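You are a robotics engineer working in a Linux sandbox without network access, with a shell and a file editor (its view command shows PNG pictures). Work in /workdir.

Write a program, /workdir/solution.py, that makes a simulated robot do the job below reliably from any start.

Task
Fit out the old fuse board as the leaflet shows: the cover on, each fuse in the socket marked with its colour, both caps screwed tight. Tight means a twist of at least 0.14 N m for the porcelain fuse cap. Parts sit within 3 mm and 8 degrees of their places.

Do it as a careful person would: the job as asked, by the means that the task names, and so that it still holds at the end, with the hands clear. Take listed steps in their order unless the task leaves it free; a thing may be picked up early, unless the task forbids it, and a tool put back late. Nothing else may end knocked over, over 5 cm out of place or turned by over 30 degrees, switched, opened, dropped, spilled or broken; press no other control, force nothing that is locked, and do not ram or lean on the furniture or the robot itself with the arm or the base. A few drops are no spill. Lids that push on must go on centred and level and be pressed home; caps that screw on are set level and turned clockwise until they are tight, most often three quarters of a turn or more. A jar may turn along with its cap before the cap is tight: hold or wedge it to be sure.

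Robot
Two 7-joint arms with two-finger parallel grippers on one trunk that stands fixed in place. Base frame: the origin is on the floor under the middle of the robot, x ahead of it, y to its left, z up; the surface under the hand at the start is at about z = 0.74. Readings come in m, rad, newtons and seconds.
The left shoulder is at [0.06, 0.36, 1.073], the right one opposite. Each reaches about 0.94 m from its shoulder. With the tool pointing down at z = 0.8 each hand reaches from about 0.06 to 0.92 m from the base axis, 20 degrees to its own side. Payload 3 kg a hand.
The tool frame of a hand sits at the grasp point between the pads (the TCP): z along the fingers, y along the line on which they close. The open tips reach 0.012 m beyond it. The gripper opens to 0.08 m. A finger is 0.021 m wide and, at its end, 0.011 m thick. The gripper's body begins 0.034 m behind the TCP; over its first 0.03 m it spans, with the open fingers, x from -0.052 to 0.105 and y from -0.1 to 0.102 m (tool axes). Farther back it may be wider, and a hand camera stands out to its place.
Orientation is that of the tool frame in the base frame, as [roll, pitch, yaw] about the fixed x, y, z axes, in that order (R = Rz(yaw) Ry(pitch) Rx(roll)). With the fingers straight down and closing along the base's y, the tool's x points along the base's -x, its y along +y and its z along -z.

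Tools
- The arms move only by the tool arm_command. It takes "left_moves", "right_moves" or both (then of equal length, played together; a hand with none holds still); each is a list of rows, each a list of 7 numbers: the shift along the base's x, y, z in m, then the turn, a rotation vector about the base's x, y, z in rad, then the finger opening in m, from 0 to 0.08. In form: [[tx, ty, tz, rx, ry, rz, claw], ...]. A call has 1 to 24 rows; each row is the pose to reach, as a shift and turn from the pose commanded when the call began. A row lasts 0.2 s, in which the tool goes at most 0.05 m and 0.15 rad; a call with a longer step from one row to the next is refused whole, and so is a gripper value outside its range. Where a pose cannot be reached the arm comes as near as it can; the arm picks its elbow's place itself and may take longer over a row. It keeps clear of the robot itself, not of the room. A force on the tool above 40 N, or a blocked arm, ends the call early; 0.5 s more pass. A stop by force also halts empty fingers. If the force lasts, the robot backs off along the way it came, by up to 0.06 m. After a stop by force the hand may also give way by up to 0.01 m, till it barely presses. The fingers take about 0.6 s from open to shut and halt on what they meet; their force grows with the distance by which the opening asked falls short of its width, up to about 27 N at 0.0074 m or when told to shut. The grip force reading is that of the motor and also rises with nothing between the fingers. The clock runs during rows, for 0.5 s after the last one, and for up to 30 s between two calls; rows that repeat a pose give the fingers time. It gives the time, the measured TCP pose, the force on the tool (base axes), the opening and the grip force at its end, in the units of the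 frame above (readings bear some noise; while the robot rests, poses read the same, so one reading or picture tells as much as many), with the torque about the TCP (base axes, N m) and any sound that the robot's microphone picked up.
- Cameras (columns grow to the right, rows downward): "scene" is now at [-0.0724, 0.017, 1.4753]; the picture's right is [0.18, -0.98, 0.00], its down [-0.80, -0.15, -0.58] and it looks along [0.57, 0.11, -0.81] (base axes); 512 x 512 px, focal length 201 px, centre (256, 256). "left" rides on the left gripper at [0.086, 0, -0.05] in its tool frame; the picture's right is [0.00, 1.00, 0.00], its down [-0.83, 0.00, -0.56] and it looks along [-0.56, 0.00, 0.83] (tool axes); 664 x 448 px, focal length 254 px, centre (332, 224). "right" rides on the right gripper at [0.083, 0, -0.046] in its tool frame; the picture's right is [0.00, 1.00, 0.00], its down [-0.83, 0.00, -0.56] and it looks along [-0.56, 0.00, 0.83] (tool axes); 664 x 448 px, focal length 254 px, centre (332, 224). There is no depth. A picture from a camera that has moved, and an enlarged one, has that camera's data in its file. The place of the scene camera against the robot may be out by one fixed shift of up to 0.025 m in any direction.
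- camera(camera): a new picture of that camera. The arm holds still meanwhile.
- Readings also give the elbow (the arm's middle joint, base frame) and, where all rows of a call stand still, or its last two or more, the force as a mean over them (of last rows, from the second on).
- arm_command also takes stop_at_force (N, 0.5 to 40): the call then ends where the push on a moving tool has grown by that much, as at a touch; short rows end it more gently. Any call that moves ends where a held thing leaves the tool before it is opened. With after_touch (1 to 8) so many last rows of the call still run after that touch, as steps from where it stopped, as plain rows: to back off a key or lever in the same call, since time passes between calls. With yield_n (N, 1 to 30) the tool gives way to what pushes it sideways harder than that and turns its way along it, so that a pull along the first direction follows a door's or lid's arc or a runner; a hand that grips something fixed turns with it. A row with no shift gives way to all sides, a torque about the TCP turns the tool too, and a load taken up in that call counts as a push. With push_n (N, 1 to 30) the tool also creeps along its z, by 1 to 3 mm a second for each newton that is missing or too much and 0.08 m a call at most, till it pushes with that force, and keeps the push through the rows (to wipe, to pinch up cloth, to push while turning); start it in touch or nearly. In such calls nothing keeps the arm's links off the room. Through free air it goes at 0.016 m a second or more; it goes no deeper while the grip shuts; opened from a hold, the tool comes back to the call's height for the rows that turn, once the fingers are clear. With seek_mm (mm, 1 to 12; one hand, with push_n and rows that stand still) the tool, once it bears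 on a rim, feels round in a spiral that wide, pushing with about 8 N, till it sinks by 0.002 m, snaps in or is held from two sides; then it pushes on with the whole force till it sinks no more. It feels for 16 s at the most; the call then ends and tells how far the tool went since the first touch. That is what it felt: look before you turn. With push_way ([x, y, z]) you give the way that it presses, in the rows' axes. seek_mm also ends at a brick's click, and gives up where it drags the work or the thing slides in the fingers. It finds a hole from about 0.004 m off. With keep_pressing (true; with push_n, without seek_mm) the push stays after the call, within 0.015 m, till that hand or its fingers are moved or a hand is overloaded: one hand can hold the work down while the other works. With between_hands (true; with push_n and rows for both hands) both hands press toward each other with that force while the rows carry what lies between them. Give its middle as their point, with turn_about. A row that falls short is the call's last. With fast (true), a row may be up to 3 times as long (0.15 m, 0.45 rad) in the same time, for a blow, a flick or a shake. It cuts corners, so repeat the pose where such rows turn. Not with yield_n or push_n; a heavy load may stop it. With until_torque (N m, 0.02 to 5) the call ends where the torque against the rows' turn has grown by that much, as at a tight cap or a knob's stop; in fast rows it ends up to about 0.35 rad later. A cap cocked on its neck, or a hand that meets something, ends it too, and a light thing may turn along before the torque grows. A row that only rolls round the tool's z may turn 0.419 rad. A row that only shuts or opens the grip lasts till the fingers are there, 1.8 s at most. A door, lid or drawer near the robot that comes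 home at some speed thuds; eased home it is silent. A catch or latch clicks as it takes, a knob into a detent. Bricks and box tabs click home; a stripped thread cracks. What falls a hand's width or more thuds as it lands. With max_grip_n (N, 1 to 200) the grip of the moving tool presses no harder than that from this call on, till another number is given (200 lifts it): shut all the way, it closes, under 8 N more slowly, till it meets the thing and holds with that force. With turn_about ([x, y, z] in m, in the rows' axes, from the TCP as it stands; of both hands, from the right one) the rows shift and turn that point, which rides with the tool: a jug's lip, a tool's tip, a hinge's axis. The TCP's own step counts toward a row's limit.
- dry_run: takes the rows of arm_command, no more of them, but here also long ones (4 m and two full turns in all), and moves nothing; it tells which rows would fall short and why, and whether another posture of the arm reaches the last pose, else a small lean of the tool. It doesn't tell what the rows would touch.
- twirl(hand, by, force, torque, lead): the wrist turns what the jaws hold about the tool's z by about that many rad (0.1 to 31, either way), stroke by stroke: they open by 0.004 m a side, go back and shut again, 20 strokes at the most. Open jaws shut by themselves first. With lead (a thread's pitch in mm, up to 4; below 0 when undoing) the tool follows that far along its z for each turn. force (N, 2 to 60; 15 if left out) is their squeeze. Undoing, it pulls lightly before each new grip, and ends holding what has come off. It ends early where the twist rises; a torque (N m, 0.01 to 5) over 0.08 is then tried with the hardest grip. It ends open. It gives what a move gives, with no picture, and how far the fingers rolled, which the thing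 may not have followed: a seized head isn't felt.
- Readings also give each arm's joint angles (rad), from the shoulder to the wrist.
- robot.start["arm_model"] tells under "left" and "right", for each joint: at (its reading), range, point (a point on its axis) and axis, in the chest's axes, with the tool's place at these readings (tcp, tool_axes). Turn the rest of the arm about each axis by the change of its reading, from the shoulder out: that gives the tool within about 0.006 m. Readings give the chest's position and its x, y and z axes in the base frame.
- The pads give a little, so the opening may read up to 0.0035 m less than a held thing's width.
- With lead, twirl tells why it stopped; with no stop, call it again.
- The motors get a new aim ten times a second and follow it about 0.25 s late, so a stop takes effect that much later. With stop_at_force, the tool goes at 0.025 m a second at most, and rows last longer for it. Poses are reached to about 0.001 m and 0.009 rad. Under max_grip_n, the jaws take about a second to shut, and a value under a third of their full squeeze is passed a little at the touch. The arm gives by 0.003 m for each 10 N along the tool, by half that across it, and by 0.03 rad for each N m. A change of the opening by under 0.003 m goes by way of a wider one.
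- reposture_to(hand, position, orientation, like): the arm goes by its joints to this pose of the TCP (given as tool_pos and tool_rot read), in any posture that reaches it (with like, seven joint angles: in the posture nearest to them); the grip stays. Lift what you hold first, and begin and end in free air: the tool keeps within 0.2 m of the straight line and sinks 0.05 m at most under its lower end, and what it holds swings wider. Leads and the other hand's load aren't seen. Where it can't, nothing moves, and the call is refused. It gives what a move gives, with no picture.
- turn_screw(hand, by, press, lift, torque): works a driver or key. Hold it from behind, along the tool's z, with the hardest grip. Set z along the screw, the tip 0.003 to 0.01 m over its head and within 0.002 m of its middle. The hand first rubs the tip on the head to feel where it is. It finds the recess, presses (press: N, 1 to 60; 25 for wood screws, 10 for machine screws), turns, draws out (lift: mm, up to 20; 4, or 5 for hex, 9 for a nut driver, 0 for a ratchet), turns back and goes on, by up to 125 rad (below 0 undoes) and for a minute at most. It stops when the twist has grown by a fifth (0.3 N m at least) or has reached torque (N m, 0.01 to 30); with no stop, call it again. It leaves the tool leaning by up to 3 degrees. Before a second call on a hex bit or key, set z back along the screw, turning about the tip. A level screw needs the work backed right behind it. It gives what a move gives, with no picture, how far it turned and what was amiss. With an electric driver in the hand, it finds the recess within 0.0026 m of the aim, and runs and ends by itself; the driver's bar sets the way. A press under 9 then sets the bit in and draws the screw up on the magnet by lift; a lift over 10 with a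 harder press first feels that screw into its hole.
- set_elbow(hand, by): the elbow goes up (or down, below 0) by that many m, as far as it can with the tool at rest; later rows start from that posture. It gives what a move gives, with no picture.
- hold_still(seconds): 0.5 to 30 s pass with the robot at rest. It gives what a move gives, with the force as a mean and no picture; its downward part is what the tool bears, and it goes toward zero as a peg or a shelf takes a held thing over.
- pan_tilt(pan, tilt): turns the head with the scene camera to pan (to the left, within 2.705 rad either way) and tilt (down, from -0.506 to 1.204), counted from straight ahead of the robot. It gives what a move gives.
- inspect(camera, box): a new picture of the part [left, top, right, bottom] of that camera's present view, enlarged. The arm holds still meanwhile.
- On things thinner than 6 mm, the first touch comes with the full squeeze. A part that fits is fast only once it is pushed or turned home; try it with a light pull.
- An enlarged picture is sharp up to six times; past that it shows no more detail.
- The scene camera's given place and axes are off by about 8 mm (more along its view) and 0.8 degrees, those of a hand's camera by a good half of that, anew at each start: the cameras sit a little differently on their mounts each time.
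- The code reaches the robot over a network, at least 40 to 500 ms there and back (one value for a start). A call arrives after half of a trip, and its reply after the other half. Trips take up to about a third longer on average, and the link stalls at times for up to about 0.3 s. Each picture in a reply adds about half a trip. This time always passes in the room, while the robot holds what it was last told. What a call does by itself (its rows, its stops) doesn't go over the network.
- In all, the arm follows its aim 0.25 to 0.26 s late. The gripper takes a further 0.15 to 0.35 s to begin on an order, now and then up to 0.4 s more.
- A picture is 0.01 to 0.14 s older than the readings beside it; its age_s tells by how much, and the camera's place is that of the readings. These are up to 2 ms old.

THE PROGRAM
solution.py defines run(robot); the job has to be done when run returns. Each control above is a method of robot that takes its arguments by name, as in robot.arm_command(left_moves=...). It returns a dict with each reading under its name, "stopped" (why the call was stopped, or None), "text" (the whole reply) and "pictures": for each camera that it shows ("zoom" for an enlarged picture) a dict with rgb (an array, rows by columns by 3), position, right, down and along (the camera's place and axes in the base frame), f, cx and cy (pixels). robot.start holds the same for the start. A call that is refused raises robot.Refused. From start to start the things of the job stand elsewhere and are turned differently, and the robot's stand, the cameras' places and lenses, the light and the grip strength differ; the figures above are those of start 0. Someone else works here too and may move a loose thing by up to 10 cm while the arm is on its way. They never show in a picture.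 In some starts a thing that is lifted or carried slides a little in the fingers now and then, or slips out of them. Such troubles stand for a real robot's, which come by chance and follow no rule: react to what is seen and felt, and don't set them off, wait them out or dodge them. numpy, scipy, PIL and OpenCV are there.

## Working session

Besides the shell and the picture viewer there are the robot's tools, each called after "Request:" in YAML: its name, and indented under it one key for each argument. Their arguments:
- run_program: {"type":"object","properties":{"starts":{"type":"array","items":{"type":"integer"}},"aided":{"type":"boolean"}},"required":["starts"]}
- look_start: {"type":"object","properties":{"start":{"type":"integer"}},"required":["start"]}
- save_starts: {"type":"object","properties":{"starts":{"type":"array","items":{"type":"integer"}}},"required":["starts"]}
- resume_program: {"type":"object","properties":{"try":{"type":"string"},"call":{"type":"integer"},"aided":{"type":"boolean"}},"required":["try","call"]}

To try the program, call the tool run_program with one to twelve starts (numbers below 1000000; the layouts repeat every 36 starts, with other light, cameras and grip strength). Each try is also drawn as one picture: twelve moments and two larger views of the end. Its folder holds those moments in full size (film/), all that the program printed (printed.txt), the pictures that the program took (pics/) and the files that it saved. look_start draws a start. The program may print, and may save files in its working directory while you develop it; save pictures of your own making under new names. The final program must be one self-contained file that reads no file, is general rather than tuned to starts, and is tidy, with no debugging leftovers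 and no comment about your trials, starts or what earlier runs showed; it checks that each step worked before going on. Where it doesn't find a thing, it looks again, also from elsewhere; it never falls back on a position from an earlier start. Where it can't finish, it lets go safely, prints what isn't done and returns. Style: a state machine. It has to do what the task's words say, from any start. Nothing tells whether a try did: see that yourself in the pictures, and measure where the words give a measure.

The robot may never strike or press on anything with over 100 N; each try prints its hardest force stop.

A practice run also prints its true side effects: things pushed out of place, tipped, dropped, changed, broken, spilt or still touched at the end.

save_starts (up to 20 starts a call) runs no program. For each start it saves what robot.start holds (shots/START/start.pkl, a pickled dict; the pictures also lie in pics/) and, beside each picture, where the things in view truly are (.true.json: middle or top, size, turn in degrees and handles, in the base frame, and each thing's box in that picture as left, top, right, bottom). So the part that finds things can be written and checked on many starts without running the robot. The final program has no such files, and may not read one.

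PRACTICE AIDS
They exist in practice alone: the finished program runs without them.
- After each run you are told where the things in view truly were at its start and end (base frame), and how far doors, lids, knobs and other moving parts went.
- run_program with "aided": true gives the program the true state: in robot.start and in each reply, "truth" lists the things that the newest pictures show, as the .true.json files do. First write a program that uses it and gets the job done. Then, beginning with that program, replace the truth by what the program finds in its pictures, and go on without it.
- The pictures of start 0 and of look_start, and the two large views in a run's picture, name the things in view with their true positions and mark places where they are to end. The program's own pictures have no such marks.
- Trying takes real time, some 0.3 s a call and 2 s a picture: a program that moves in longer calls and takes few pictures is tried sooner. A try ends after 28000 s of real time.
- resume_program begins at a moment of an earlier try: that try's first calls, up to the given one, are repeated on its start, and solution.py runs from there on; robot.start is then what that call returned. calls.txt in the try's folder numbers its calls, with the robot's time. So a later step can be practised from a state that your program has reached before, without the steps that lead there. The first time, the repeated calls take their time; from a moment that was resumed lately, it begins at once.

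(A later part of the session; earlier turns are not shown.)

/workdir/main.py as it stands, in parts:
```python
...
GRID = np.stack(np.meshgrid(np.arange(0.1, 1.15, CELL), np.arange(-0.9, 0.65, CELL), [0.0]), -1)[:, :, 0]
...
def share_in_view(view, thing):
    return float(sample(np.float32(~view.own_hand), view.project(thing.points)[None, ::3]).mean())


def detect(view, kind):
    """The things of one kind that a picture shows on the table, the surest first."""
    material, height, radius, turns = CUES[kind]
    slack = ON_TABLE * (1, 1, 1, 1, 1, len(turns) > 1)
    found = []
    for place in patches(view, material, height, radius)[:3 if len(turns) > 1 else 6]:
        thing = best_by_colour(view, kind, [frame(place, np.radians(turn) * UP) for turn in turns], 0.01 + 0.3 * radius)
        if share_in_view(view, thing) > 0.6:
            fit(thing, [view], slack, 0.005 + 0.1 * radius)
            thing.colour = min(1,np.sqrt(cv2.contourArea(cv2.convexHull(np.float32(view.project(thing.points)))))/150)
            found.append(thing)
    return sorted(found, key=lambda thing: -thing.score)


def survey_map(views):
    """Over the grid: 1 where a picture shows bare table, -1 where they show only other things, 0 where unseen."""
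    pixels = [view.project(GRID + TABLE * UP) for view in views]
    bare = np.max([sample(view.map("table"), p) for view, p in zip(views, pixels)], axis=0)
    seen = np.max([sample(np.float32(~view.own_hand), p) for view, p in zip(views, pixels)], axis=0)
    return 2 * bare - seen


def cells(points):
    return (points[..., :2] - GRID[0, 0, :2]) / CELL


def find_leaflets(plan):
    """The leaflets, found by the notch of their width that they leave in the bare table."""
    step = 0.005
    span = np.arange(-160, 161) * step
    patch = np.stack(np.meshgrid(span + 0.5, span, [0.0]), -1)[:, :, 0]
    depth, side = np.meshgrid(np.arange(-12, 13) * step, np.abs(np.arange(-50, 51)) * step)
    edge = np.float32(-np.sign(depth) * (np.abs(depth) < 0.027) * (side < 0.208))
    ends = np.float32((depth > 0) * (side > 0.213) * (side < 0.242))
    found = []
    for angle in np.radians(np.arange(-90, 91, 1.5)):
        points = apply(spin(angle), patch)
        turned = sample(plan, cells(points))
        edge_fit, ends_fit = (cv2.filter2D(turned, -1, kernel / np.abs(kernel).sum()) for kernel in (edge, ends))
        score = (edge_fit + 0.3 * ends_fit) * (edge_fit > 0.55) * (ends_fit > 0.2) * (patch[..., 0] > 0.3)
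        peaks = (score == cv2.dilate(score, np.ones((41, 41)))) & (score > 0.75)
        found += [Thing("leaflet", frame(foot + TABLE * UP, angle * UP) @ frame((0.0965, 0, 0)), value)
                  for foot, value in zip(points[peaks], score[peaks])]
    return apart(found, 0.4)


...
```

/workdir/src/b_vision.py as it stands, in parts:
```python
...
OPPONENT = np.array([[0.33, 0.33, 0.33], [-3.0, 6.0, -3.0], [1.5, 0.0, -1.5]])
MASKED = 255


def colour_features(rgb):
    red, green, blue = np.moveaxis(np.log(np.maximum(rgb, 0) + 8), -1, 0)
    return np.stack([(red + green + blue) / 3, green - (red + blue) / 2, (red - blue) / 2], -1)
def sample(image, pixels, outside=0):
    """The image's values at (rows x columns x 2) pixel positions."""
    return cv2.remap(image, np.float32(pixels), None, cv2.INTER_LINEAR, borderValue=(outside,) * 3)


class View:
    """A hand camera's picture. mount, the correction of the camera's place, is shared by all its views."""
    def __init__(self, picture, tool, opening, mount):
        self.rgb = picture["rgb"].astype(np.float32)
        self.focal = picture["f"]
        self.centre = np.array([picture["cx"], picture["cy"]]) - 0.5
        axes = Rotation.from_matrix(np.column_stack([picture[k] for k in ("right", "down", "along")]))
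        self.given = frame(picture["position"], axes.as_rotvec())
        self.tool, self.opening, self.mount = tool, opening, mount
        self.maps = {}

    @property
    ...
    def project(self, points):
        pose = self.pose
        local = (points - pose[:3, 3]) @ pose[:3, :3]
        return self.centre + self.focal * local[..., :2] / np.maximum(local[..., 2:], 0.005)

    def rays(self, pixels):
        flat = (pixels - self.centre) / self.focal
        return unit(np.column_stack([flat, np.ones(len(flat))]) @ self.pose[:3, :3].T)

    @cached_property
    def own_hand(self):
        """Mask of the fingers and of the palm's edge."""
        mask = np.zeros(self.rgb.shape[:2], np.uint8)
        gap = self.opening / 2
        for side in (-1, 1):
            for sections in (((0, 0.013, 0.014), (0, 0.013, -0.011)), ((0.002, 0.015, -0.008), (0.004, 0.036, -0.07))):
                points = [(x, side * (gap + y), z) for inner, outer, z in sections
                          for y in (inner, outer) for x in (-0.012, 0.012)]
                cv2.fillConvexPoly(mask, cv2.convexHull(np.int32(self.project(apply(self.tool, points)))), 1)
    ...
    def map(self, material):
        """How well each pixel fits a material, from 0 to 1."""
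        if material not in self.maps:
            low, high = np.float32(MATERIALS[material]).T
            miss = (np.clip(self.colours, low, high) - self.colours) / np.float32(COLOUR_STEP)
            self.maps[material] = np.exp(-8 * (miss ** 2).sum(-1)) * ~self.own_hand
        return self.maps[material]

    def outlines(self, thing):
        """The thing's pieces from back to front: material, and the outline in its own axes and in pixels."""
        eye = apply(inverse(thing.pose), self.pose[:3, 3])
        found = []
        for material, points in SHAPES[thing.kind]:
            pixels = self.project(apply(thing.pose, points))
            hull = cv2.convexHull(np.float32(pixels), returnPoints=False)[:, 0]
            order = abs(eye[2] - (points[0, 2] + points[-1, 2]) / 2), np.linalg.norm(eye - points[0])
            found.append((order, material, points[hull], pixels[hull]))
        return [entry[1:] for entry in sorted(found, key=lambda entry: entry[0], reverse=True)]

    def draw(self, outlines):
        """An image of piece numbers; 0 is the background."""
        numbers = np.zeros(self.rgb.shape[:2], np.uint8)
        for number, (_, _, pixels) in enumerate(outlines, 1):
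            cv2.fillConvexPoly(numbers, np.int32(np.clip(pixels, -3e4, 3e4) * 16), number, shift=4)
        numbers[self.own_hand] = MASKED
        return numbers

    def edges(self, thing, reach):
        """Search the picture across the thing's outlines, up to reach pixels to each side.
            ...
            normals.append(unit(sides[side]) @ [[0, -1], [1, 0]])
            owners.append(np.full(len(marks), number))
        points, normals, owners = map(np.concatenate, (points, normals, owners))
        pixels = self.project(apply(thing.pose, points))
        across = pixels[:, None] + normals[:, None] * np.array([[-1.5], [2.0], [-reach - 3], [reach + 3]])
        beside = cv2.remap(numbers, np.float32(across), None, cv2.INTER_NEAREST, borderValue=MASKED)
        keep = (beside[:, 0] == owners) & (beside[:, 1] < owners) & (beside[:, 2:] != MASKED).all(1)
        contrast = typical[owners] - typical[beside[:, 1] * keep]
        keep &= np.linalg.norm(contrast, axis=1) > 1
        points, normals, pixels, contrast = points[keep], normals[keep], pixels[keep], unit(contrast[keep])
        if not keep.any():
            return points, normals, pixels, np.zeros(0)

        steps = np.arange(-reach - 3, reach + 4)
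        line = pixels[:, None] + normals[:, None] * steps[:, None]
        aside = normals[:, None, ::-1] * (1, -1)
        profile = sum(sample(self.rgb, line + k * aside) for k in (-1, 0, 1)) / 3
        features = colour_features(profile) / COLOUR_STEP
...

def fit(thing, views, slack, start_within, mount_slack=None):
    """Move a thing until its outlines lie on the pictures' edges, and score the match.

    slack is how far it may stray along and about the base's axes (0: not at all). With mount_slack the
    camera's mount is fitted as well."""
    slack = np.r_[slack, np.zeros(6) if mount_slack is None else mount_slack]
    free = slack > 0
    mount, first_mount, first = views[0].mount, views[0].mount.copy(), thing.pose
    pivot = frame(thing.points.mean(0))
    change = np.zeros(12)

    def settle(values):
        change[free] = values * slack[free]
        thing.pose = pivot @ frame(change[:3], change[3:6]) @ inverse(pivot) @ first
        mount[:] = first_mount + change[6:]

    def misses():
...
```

```bash
cd /workdir && cat > src/a_shapes.py <<'E'
"""Fit out the fuse board: the cover, the green fuse, the red fuse, then both caps.

Things are found with the hand cameras, by laying their known outlines on the pictures' edges. Each part is
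looked at before it is gripped, measured in the fingers before it is put in, and looked at again in its place.
The job itself is the state machine Job at the end of this file.
"""
from dataclasses import dataclass
from functools import cached_property
from itertools import product

import cv2
import numpy as np
from scipy.spatial.transform import Rotation

MM = 0.001
TABLE = 0.74
UP = np.array([0.0, 0.0, 1.0])


class Setback(Exception):
    """A step did not work out."""


# ---------------------------------------------------------------- poses (4 x 4 matrices)

def frame(shift=(0, 0, 0), turn=(0, 0, 0)):
    """The pose with this shift and rotation vector."""
    pose = np.eye(4)
    pose[:3, :3] = cv2.Rodrigues(np.array(turn, float))[0]
    pose[:3, 3] = shift
    return pose


def spin(angle):
    return frame(turn=angle * UP)


def raised(pose, by):
    return frame(by * UP) @ pose


def inverse(pose):
    return np.linalg.inv(pose)


def apply(pose, points):
    return np.asarray(points) @ pose[:3, :3].T + pose[:3, 3]


def rotvec(pose):
    return Rotation.from_matrix(pose[:3, :3]).as_rotvec()


def unit(vectors):
    return vectors / (np.linalg.norm(vectors, axis=-1, keepdims=True) + 1e-12)


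def distance(one, other):
    return float(np.linalg.norm(one - other))


def wrap(angle):
    return (angle + np.pi) % (2 * np.pi) - np.pi


def swing(start, end):
    """The rotation vector that turns one direction into another by the shortest way."""
    normal = np.cross(start, end)
    return unit(normal) * np.arctan2(np.linalg.norm(normal), start @ end)


def pointing_down(at, yaw, tilt=0.0):
    """A tool pose. At yaw 0 the camera looks along +x; a positive tilt lifts the camera's side of the hand."""
    return frame(at, yaw * UP) @ frame(turn=(0, np.pi + tilt, 0))


# ---------------------------------------------------------------- shapes (mm, foot at z = 0)

def drum(material, *profile, at=(0, 0)):
    """A convex round piece, given by (radius, height) pairs."""
    angles = np.linspace(0, 2 * np.pi, 48, endpoint=False)
    circle = np.column_stack([np.cos(angles), np.sin(angles), 0 * angles])
    return material, np.vstack([circle * radius + (*at, z) for radius, z in profile]) * MM


def block(material, length, width, low, high, at=(0, 0), bevel=0):
    """A box with bevelled edges; points are spread over its top so that it can serve as an obstacle."""
    points = []
    for axis in range(3):
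        half = np.array([length, width, high - low]) / 2 - bevel * (np.arange(3) != axis)
        points += product(*((-h, h) for h in half))
    points += product(*(np.linspace(-h, h, int(h / 4) + 2) for h in half[:2]), [half[2]])
    return material, (np.array(points) + (*at, (low + high) / 2)) * MM


def fuse_shape(colour):
    return [drum("porcelain", (4.5, 6), (10.7, 12.4), (10.7, 19.6)),
            drum(colour, (10.75, 19.6), (10.75, 44.2)),
            drum("porcelain", (10.7, 44.2), (10.7, 45.7), (7, 50)),
            drum(colour, (4.6, 50.1))]


SOCKET_X, SOCKET_Y, LABEL_Y, SLAB_TOP = (-31, 31), 16, -38, 21


def board_shape(labels=("green", "red"), covered=False):
    pieces = [block("slate", 200, 130, 1, SLAB_TOP, bevel=2.4)]
    pieces += [drum("brass", (4.1, 21), (2.5, 22.8), at=at) for at in product((-88, 88), (-53, 53))]
    if covered:
        pieces.append(block("brown", 122, 54, SLAB_TOP, 57, at=(0, SOCKET_Y), bevel=1.2))
    for x, colour in zip(SOCKET_X, labels):
        at = x, SOCKET_Y
        if not covered:
            pieces.append(drum("porcelain", (22, SLAB_TOP), (22, 41.4), (19, 50.3), at=at))
        pieces += [drum("porcelain", (19, 57 if covered else 50.3), (19, 61.2), (18, 62.2), at=at),
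                   drum("hollow", (14.5, 62), at=at), block(colour, 42, 28, 20.9, 21.1, at=(x, LABEL_Y))]
    return pieces


SHAPES = {
    "board": board_shape(),
    "cover": [block("brown", 122, 54, 0, 36, bevel=1.2)] + [drum("dark", (20, 36.1), at=(x, 0)) for x in SOCKET_X],
    "green fuse": fuse_shape("green"),
    "red fuse": fuse_shape("red"),
    "cap": [drum("brass", (13.3, 0), (13.3, 13)), drum("porcelain", (17.1, 13), (17.2, 28.5), (15.1, 33)),
            drum("hollow", (5.8, 33.1))],
    "stand": [block("wood", 144, 44, 0, 26, bevel=1), drum("blue", (10.7, 26), (10.7, 50.2)),
              drum("porcelain", (10.7, 50.2), (10.7, 51.7), (7, 56)), drum("blue", (4.6, 56.1))],
    "leaflet": [("porcelain", np.array([(96.5 * x, 212 * y, 265 * (1 - abs(x)))
                                        for x, y in product(np.linspace(-1, 1, 41), np.linspace(-1, 1, 31))]) * MM)],
}


@dataclass(eq=False)
class Thing:
    kind: str
    pose: np.ndarray
    score: float = 0.0
    shape: list = None
    hidden_below: float = -1.0

    def __post_init__(self):
        self.shape = self.shape or SHAPES[self.kind]

    @property
    def at(self):
        return self.pose[:3, 3]

    @property
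    def points(self):
        return apply(self.pose, np.vstack([points for _, points in self.shape]))
E
python3 - <<'E'
s=open('/workdir/src/b_vision.py').read()
s=s.replace("for material, points in SHAPES[thing.kind]:","for material, points in thing.shape:")
s=s.replace('''        self.tool, self.opening, self.mount = tool, opening, mount
        self.maps = {}
''','''        self.tool, self.mount = tool, mount
        self.maps = {}
        self.masked = np.zeros(self.rgb.shape[:2], np.uint8)
        self.masked[max(0, int(self.centre[1] + PALM_EDGE * self.focal)):] = 1
        for side, section in product((-1, 1), FINGER_SECTIONS):
            self.hide(apply(tool, [(x, side * (opening / 2 + y), z) for inner, outer, z in section
                                   for x, y in product((-0.012, 0.012), (inner, outer))]))
''')
a=s.index('    def rays(self'); b=s.index('    @cached_property\n    def colours')
s=s[:a]+'''    def hide(self, points):
        """Leave out of all searches what the picture shows between these points."""
        cv2.fillConvexPoly(self.masked, cv2.convexHull(np.int32(self.project(points))), 1)

    def shows(self, points):
        """For each point: is it in the picture, and not hidden?"""
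        return sample(1 - np.float32(self.masked), self.project(points))

'''+s[b:]
s=s.replace("np.exp(-8 * (miss ** 2).sum(-1)) * ~self.own_hand\n        return self.maps[material]","np.exp(-8 * (miss ** 2).sum(-1))\n        return self.maps[material] * (1 - self.masked)")
s=s.replace("numbers[self.own_hand] = MASKED","numbers[self.masked > 0] = MASKED")
s=s.replace("MASKED = 255\n",'''MASKED = 255
# What the hand hides of its own camera's picture: (inner y, outer y, z) of pad and finger, and the palm's edge.
FINGER_SECTIONS = ((0, 0.013, 0.014), (0, 0.013, -0.011)), ((0.002, 0.015, -0.008), (0.004, 0.036, -0.07))
PALM_EDGE = 0.7
''')
s=s.replace("keep &= np.linalg.norm(contrast, axis=1) > 1\n","keep &= (np.linalg.norm(contrast, axis=1) > 1) & (points[:, 2] > thing.hidden_below)\n")
s=s.replace('''def fit(thing, views, slack, start_within, mount_slack=None):''','''def fit(thing, views, slack, start_within, axes=np.eye(4), mount_slack=np.zeros(6)):''')
s=s.replace('''    slack is how far it may stray along and about the base's axes (0: not at all). With mount_slack the
    camera's mount is fitted as well."""
    slack = np.r_[slack, np.zeros(6) if mount_slack is None else mount_slack]''','''    slack is how far it may stray along and about the axes (0: not at all). With mount_slack the camera's
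    mount is fitted as well."""
    slack = np.r_[slack, mount_slack]''').replace("pivot = frame(thing.points.mean(0))","pivot = frame(thing.points.mean(0), rotvec(axes))")
open('/workdir/src/b_vision.py','w').write(s)
s=open('/workdir/src/c_detect.py').read()
s=s.replace('''    return float(sample(np.float32(~view.own_hand), view.project(thing.points)[None, ::3]).mean())''','''    return float(view.shows(thing.points[None]).mean())''')
s=s.replace('''            thing.colour = min(1,np.sqrt(cv2.contourArea(cv2.convexHull(np.float32(view.project(thing.points)))))/150)
''','')
a=s.index('def survey_map'); b=s.index('def cells')
s=s[:a]+'''def survey_maps(views):
    """Two maps of the table, 1 where it is bare, -1 where not, 0 where unseen: by the pictures' mean, and by any."""
    points = GRID + TABLE * UP
    bare = np.array([sample(view.map("table"), view.project(points)) for view in views])
    seen = np.array([view.shows(points) for view in views])
    return (2 * bare - seen).sum(0) / np.maximum(seen.sum(0), 1), 2 * bare.max(0) - seen.max(0)


'''+s[b:]
s=s.replace("def find_leaflets(plan):","def find_leaflets(views):").replace("    step = 0.005\n","    plans, step = survey_maps(views), 0.005\n").replace('''        turned = sample(plan, cells(points))
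        edge_fit, ends_fit = (cv2.filter2D(turned, -1, kernel / np.abs(kernel).sum()) for kernel in (edge, ends))''','''        edge_fit, ends_fit = (cv2.filter2D(sample(plan, cells(points)), -1, kernel / np.abs(kernel).sum())
                              for plan, kernel in zip(plans, (edge, ends)))''').replace("np.arange(-90, 91, 1.5)","np.arange(-90, 91, 2)").replace("np.arange(-160, 161) * step","np.arange(-140, 141) * step").replace("span + 0.5, span,","span + 0.55, span,")
open('/workdir/src/c_detect.py','w').write(s)
E
cat > src/d_arm.py <<'E'


# ---------------------------------------------------------------- moving

ROW_SHIFT, ROW_TURN, MAX_ROWS = 0.045, 0.14, 24
OVER_ALL = 1.05  # a height of the TCP at which the hand clears the leaflets
# The hand as boxes (low and high corner, tool axes, y >= 0); the fingers' y counts from the pad's face.
FINGER_BOXES = np.array([[(-11, 0, -9), (11, 12, 12)], [(-11, 2, -34), (11, 25, -9)]]) * MM
BODY_BOXES = np.array([[(-31, 0, -105), (31, 103, -34)], [(-53, 0, -90), (0, 22, -38)],
                       [(0, 0, -80), (106, 22, -34)], [(-52, 0, -270), (52, 52, -105)]]) * MM


class Arm:
    """One arm with its hand and camera. readings, the robot's latest, is shared with the other arm."""

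    def __init__(self, robot, side, readings):
        self.robot, self.side, self.readings = robot, side, readings
        model = robot.start["arm_model"][side]
        self.shoulder = np.add(readings["chest position"], np.array(model["point"][0]) @ readings["chest axes"])
        low, high = model["range"][6]
        self.mid_roll, self.half_roll = -(low + high) / 2, (high - low) / 2
        self.opening = 0.08
        self.mount = np.zeros(6)
        self.calibrated = False
        self.first_view = View(robot.start["pictures"][side], self.pose, self.gap, self.mount)
        self.camera = inverse(self.pose) @ self.first_view.given

    @property
    def pose(self):
        turn = Rotation.from_euler("xyz", self.readings[f"{self.side}_tool_rot"])
        return frame(self.readings[f"{self.side}_tool_pos"], turn.as_rotvec())

    @property
    def gap(self):
        return self.readings[f"{self.side}_opening"]

    # -- what the arm can reach, and what it would touch

    def bearing(self, point):
        return np.arctan2(point[1] - self.shoulder[1], point[0] - self.shoulder[0])

    def split(self, pose):
        """A tool pose as position, lean, and roll from the middle of the wrist's range."""
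        lean = swing(-UP, pose[:3, 2])
        ahead = -(frame(turn=-lean) @ pose)[:3, 0]
        roll = wrap(np.arctan2(ahead[1], ahead[0]) - self.bearing(pose[:3, 3]) - self.mid_roll)
        return np.r_[pose[:3, 3], lean, roll]

    def join(self, values):
        yaw = values[6] + self.mid_roll + self.bearing(values[:3])
        return frame(values[:3], values[3:6]) @ pointing_down((0, 0, 0), yaw)

    def wrist(self, pose):
        along = pose[:3, 2]
        flange = pose[:3, 3] - 0.207 * along
        out = flange - self.shoulder
        return flange - 0.088 * unit(out - (out @ along) * along)

    def reaches(self, pose):
        return 0.24 < distance(self.wrist(pose), self.shoulder) < 0.711 and abs(self.split(pose)[6]) < self.half_roll - 0.3

    def drawn_in(self, pose):
        """The pose, moved level towards the shoulder as far as the arm's length asks."""
        while distance(self.wrist(pose), self.shoulder) > 0.69:
            pose = frame(0.01 * unit((self.shoulder - pose[:3, 3]) * (1, 1, 0))) @ pose
        return pose

    def clearance(self, pose, opening, points, fingers=True):
        """The least distance of hand and forearm from the table and from these points."""
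        boxes = np.vstack([BODY_BOXES, FINGER_BOXES + (0, opening / 2, 0)]) if fingers else BODY_BOXES
        middles, halves = boxes.mean(1), np.ptp(boxes, axis=1) / 2
        down = np.array([pose[2, 0], -abs(pose[2, 1]), pose[2, 2]])
        gaps = [pose[2, 3] + (middles @ down - halves @ np.abs(down)).min() - TABLE]
        points = points[((points - pose[:3, 3]) ** 2).sum(1) < 0.16]
        if len(points):
            local = apply(inverse(pose), points)
            local[:, 1] = np.abs(local[:, 1])
            outside = np.maximum(np.abs(local[:, None] - middles) - halves, 0)
            gaps.append(np.sqrt((outside ** 2).sum(-1).min()))
            wrist = self.wrist(pose)
            forearm = wrist + np.outer((0, 0.1, 0.2), unit(self.shoulder - wrist))
            gaps.append(np.sqrt(((points[:, None] - forearm) ** 2).sum(-1).min()) - 0.085)
        return min(gaps)

    def path(self, poses, step=0.005):
        """Close poses along straight legs through these, with the roll kept inside the wrist's range."""
        found = []
        for start, end in zip(map(self.split, poses), map(self.split, poses[1:])):
            length = max(distance(start[:3], end[:3]), distance(start[3:], end[3:]) / 4)
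            found += map(self.join, np.linspace(start, end, int(length / step) + 2)[1:])
        return found

    def viewpoint(self, target, roll, tilt=0.0, height=OVER_ALL):
        """A tool pose at this height from which the camera faces the target."""
        pose = pointing_down((0, 0, height), self.bearing(target) + roll, tilt)
        camera = pose @ self.camera
        seen = camera[:3, 3] + camera[:3, 2] * (target[2] - camera[2, 3]) / camera[2, 2]
        return self.drawn_in(frame(target - seen) @ pose)

    # -- commands

    def call(self, control, **arguments):
        reply = getattr(self.robot, control)(**arguments)
        self.readings.update(reply)
        return reply

    def rows(self, rows, **options):
        """Play rows of shift and turn; tells whether the call was stopped."""
        moves = [[*map(float, row), float(self.opening)] for row in rows]
        return bool(self.call("arm_command", **{f"{self.side}_moves": moves}, **options)["stopped"])

    def go(self, *poses, pace=1.0, **options):
        """Move through these poses; tells whether the move was stopped."""
        ahead = self.path([self.pose, *poses])
        while ahead:
            start, rows = self.pose, [np.zeros(6)]
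            steps = [np.r_[pose[:3, 3] - start[:3, 3], rotvec(pose @ inverse(start))] for pose in ahead]
            for done, step in enumerate(steps, 1):
                following = (steps[done] if done < len(steps) else np.inf) - rows[-1]
                if np.linalg.norm(following[:3]) > ROW_SHIFT * pace or np.linalg.norm(following[3:]) > ROW_TURN:
                    rows.append(step)
                    if len(rows) > MAX_ROWS or np.linalg.norm(step[3:]) > 2.9:
                        break
            if self.rows(rows[1:], **options):
                return True
            ahead = ahead[done:]
        return False

    def settle(self, pose, within):
        """Nudge the tool, which stops a little short after each move, until it is this near the pose."""
        for _ in range(7):
            now = self.pose
            shift, turn = pose[:3, 3] - now[:3, 3], rotvec(pose @ inverse(now))
            if np.linalg.norm(shift) > 0.02 or np.linalg.norm(turn) > 0.12:
                raise Setback("the arm fell short of its pose")
            if np.linalg.norm(shift * (1, 1, 0.5)) < within and np.linalg.norm(turn) < 0.015:
                return
            self.rows([0.7 * np.r_[shift, turn * (np.linalg.norm(turn) > 0.008)]])

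    def grip(self, opening):
        self.opening = opening
        self.rows([np.zeros(6)])

    def look(self, zoom_on=None):
        """A new picture: the whole view, or enlarged so that it just holds these points."""
        if zoom_on is None:
            picture = self.robot.camera(camera=self.side)["pictures"][self.side]
        else:
            whole = self.first_view
            pixels = whole.project(apply(whole.tool @ inverse(self.pose), zoom_on))
            size = np.array(whole.rgb.shape[1::-1])
            half = size / 2 * np.clip((np.ptp(pixels, axis=0) / size).max() * 1.2, 0.25, 1)
            middle = np.clip((pixels.min(0) + pixels.max(0)) / 2, half, size - half)
            box = [int(value) for value in (*(middle - half), *(middle + half))]
            picture = self.robot.inspect(camera=self.side, box=box)["pictures"]["zoom"]
        return View(picture, self.pose, self.gap, self.mount)
E
cat > src/e_job.py <<'E'


def run(robot):
    import time
    readings = dict(robot.start)
    arms = {s: Arm(robot, s, readings) for s in ("left", "right")}
    views = [a.first_view for a in arms.values()]
    left, arm = arms["left"], arms["right"]
    park = pointing_down(left.shoulder + (0.27, 0.08, 0.03), 0.3)
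    left.go(raised(left.pose, max(0, OVER_ALL - left.pose[2, 3])), park)
    arm.go(raised(arm.pose, max(0.001, OVER_ALL - arm.pose[2, 3])))
    boards = [b for v in views for b in detect(v, "board") if b.score > 0.6]
    if not boards:
        arm.go(arm.viewpoint(np.array([0.6, -0.25, TABLE]), 0, -0.2)); views.append(arm.look())
        boards = detect(views[-1], "board")
    board = max(boards, key=lambda b: b.score)
    zooms = []
    for roll in (-1.0, 0, 1.0):
        goal = arm.viewpoint(board.at + 0.03 * UP, roll, -0.2)
        arm.go(goal)
        print(readings["t"], arm.split(arm.pose)[6].round(2), readings["right_joint angles"], (arm.pose[:3, 3] - goal[:3, 3]).round(4))
        views.append(arm.look()); zooms.append(arm.look(board.points))
    board.pose[2, 3] = TABLE
    fit(board, zooms, (0.01, 0.01, 0, 0, 0, 0.1), 0.015, mount_slack=[0.004] * 3 + [0.006] * 3)
    print(board.at, board.score, arm.mount * 1000)
E
cat > dbg.py <<'E'


# ---- development hooks
import pickle as _pickle
_count = [0]
_look = Arm.look
def _saving_look(self, zoom_on=None):
    view = _look(self, zoom_on)
    _pickle.dump(dict(rgb=np.uint8(view.rgb), focal=view.focal, centre=view.centre, given=view.given, tool=view.tool, gap=self.gap, mount=view.mount.copy(), side=self.side, t=self.readings["t"]), open("v%03d.pkl" % _count[0], "wb"))
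    _count[0] += 1
    return view
Arm.look = _saving_look
E
cat > build.sh <<'E'
#!/bin/bash
cd /workdir; cat src/[a-z]_*.py > main.py; if [ "$1" = clean ]; then cp main.py solution.py; else cat main.py dbg.py > solution.py; fi
E
./build.sh; python3 -c "import main"
```

```text
(no output)
```

Request:
run_program:
  starts: [1,2,5,20]

```text
start 1: the program ran to its end; ended at 13 s after 11 calls; force stops 0; side effects: none; picture: runs/014_start1/film.png
truly, at the start (base frame, m): slate fuse board middle [0.635, -0.02, 0.771], turned -83.0 degrees; two-hole fuse cover middle [0.81, -0.173, 0.758], turned -44.0 degrees; red bottle fuse middle [0.511, 0.099, 0.765], turned -59.0 degrees; green bottle fuse middle [0.578, 0.141, 0.765], turned -47.0 degrees; porcelain fuse cap middle [0.431, 0.004, 0.756], turned -47.0 degrees; porcelain fuse cap middle [0.747, 0.074, 0.756], turned -39.0 degrees; blue bottle fuse middle [0.449, 0.088, 0.771], turned 135.0 degrees; wooden fuse stand middle [0.449, 0.088, 0.753], turned -45.0 degrees; fuse board leaflet middle [0.824, 0.25, 0.873], turned -32.0 degrees
truly, at the end (base frame, m): slate fuse board middle [0.635, -0.02, 0.771], turned -83.0 degrees; two-hole fuse cover middle [0.81, -0.173, 0.758], turned -44.0 degrees; red bottle fuse middle [0.511, 0.099, 0.765], turned -59.0 degrees; green bottle fuse middle [0.578, 0.141, 0.765], turned -47.0 degrees; porcelain fuse cap middle [0.431, 0.004, 0.756], turned -47.0 degrees; porcelain fuse cap middle [0.747, 0.074, 0.756], turned -39.0 degrees
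6.9 -2.12 [0.483, 0.096, 0.445, 2.026, -0.283, 1.012, 1.543] [-0.0001  0.0004  0.0005]
9.6 -0.78 [0.45, -0.391, 0.086, 2.595, 0.052, 0.738, -0.045] [-0.0004  0.0002  0.0001]
12.2 0.54 [0.407, 0.086, -0.26, 2.039, 0.262, 0.995, -1.524] [ 0.0004 -0.0001 -0.0013]
[ 0.63533176 -0.02012085  0.74      ] 0.9615013162387088 [-2.69130223  1.53757859 -3.21730487  4.08479861 -5.94610839  1.68187228]

start 2: the program ran to its end; ended at 11 s after 11 calls; force stops 0; side effects: none; picture: runs/014_start2/film.png
truly, at the start (base frame, m): slate fuse board middle [0.345, -0.446, 0.771], turned -64.0 degrees; two-hole fuse cover middle [0.356, -0.682, 0.758], turned -167.0 degrees; red bottle fuse middle [0.41, -0.197, 0.765], turned -140.0 degrees; green bottle fuse middle [0.483, -0.447, 0.765], turned -163.0 degrees; porcelain fuse cap middle [0.447, -0.273, 0.756], turned -28.0 degrees; porcelain fuse cap middle [0.524, -0.599, 0.756], turned 49.0 degrees; blue bottle fuse middle [0.33, -0.205, 0.771], turned 90.0 degrees; wooden fuse stand middle [0.33, -0.205, 0.753], turned -90.0 degrees; fuse board leaflet middle [0.721, -0.413, 0.873], turned -96.0 degrees
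truly, at the end (base frame, m): slate fuse board middle [0.345, -0.446, 0.771], turned -64.0 degrees; two-hole fuse cover middle [0.356, -0.682, 0.758], turned -167.0 degrees; red bottle fuse middle [0.41, -0.197, 0.765], turned -140.0 degrees; green bottle fuse middle [0.483, -0.447, 0.765], turned -163.0 degrees; porcelain fuse cap middle [0.447, -0.273, 0.756], turned -28.0 degrees; porcelain fuse cap middle [0.524, -0.599, 0.756], turned 49.0 degrees; blue bottle fuse middle [0.33, -0.205, 0.771], turned 90.0 degrees; wooden fuse stand middle [0.33, -0.205, 0.753], turned -90.0 degrees
8.1 -2.61 [-0.195, -1.26, 0.759, 2.868, 0.518, 1.407, 1.339] [-0.0001  0.0002 -0.001 ]
9.9 -1.91 [-0.225, -1.723, 0.644, 3.033, 0.529, 1.686, 0.545] [0.0955 0.0905 0.0012]
10.9 -1.89 [-0.229, -1.719, 0.635, 3.033, 0.522, 1.684, 0.536] [0.0566 0.2959 0.0021]
[ 0.34554944 -0.44630019  0.74      ] 0.9207393471345758 [ 2.56558081  2.69084796  6.98256741 -0.86347986  4.14885275  0.76982236]

start 5: the program ran to its end; ended at 12 s after 11 calls; force stops 0; side effects: none; picture: runs/014_start5/film.png
truly, at the start (base frame, m): slate fuse board middle [0.653, -0.14, 0.771], turned -22.0 degrees; two-hole fuse cover middle [0.915, -0.282, 0.758], turned 40.0 degrees; red bottle fuse middle [0.623, 0.133, 0.765], turned 126.0 degrees; green bottle fuse middle [0.421, 0.104, 0.765], turned 24.0 degrees; porcelain fuse cap middle [0.63, 0.059, 0.756], turned -75.0 degrees; porcelain fuse cap middle [0.744, -0.02, 0.756], turned 135.0 degrees; blue bottle fuse middle [0.484, -0.018, 0.771], turned 135.0 degrees; wooden fuse stand middle [0.484, -0.018, 0.753], turned -45.0 degrees
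truly, at the end (base frame, m): slate fuse board middle [0.653, -0.14, 0.771], turned -22.0 degrees; two-hole fuse cover middle [0.915, -0.282, 0.758], turned 40.0 degrees; red bottle fuse middle [0.623, 0.133, 0.765], turned 126.0 degrees; green bottle fuse middle [0.421, 0.104, 0.765], turned 24.0 degrees; porcelain fuse cap middle [0.63, 0.059, 0.756], turned -75.0 degrees; porcelain fuse cap middle [0.744, -0.02, 0.756], turned 135.0 degrees
6.8 -2.15 [0.417, -0.009, 0.351, 2.152, -0.234, 0.977, 1.546] [-0.0011 -0.0039 -0.002 ]
9.2 -0.78 [0.436, -0.51, -0.072, 2.69, -0.049, 0.761, 0.031] [0.0018 0.0039 0.0011]
11.7 0.57 [0.525, -0.01, -0.581, 2.15, 0.236, 0.984, -1.536] [-0.0028 -0.0006  0.    ]
[ 0.6526475  -0.14059411  0.74      ] 0.8014495704164405 [-0.13212927  4.58688015 -2.86650198  5.1972101  -3.42048195 10.08552127]

start 20: the program ran to its end; ended at 16 s after 11 calls; force stops 0; side effects: none; picture: runs/014_start20/film.png
truly, at the start (base frame, m): slate fuse board middle [0.652, -0.024, 0.771], turned 161.0 degrees; two-hole fuse cover middle [0.9, -0.115, 0.758], turned 134.0 degrees; red bottle fuse middle [0.404, 0.038, 0.765], turned 153.0 degrees; green bottle fuse middle [0.519, 0.319, 0.765], turned -67.0 degrees; porcelain fuse cap middle [0.509, 0.07, 0.756], turned -131.0 degrees; porcelain fuse cap middle [0.726, 0.115, 0.756], turned -95.0 degrees; fuse board leaflet middle [0.774, 0.284, 0.873], turned -49.0 degrees; blue bottle fuse middle [0.414, 0.124, 0.771], turned 135.0 degrees; wooden fuse stand middle [0.414, 0.124, 0.753], turned -45.0 degrees
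truly, at the end (base frame, m): slate fuse board middle [0.652, -0.024, 0.771], turned 161.0 degrees; two-hole fuse cover middle [0.9, -0.115, 0.758], turned 134.0 degrees; red bottle fuse middle [0.404, 0.038, 0.765], turned 153.0 degrees; green bottle fuse middle [0.519, 0.319, 0.765], turned -67.0 degrees; porcelain fuse cap middle [0.509, 0.07, 0.756], turned -131.0 degrees; porcelain fuse cap middle [0.726, 0.115, 0.756], turned -95.0 degrees
8.6 -2.11 [0.527, 0.124, 0.375, 1.993, -0.281, 1.018, 1.531] [-0.0004  0.0002 -0.0004]
11.9 -0.78 [0.457, -0.351, 0.054, 2.562, 0.042, 0.726, -0.038] [ 0.0001 -0.0008  0.0001]
15.2 0.54 [0.391, 0.12, -0.251, 1.991, 0.26, 1.007, -1.511] [ 0.0002  0.0009 -0.0001]
[ 0.65249667 -0.02345565  0.74      ] 0.94515976243692 [-1.81422735  3.43557437  0.40809665  6.24833621 -0.73621684  1.40493356]
```

```bash
ls /workdir/runs | tail -5
```

```text
013_start18
014_start1
014_start2
014_start20
014_start5
```

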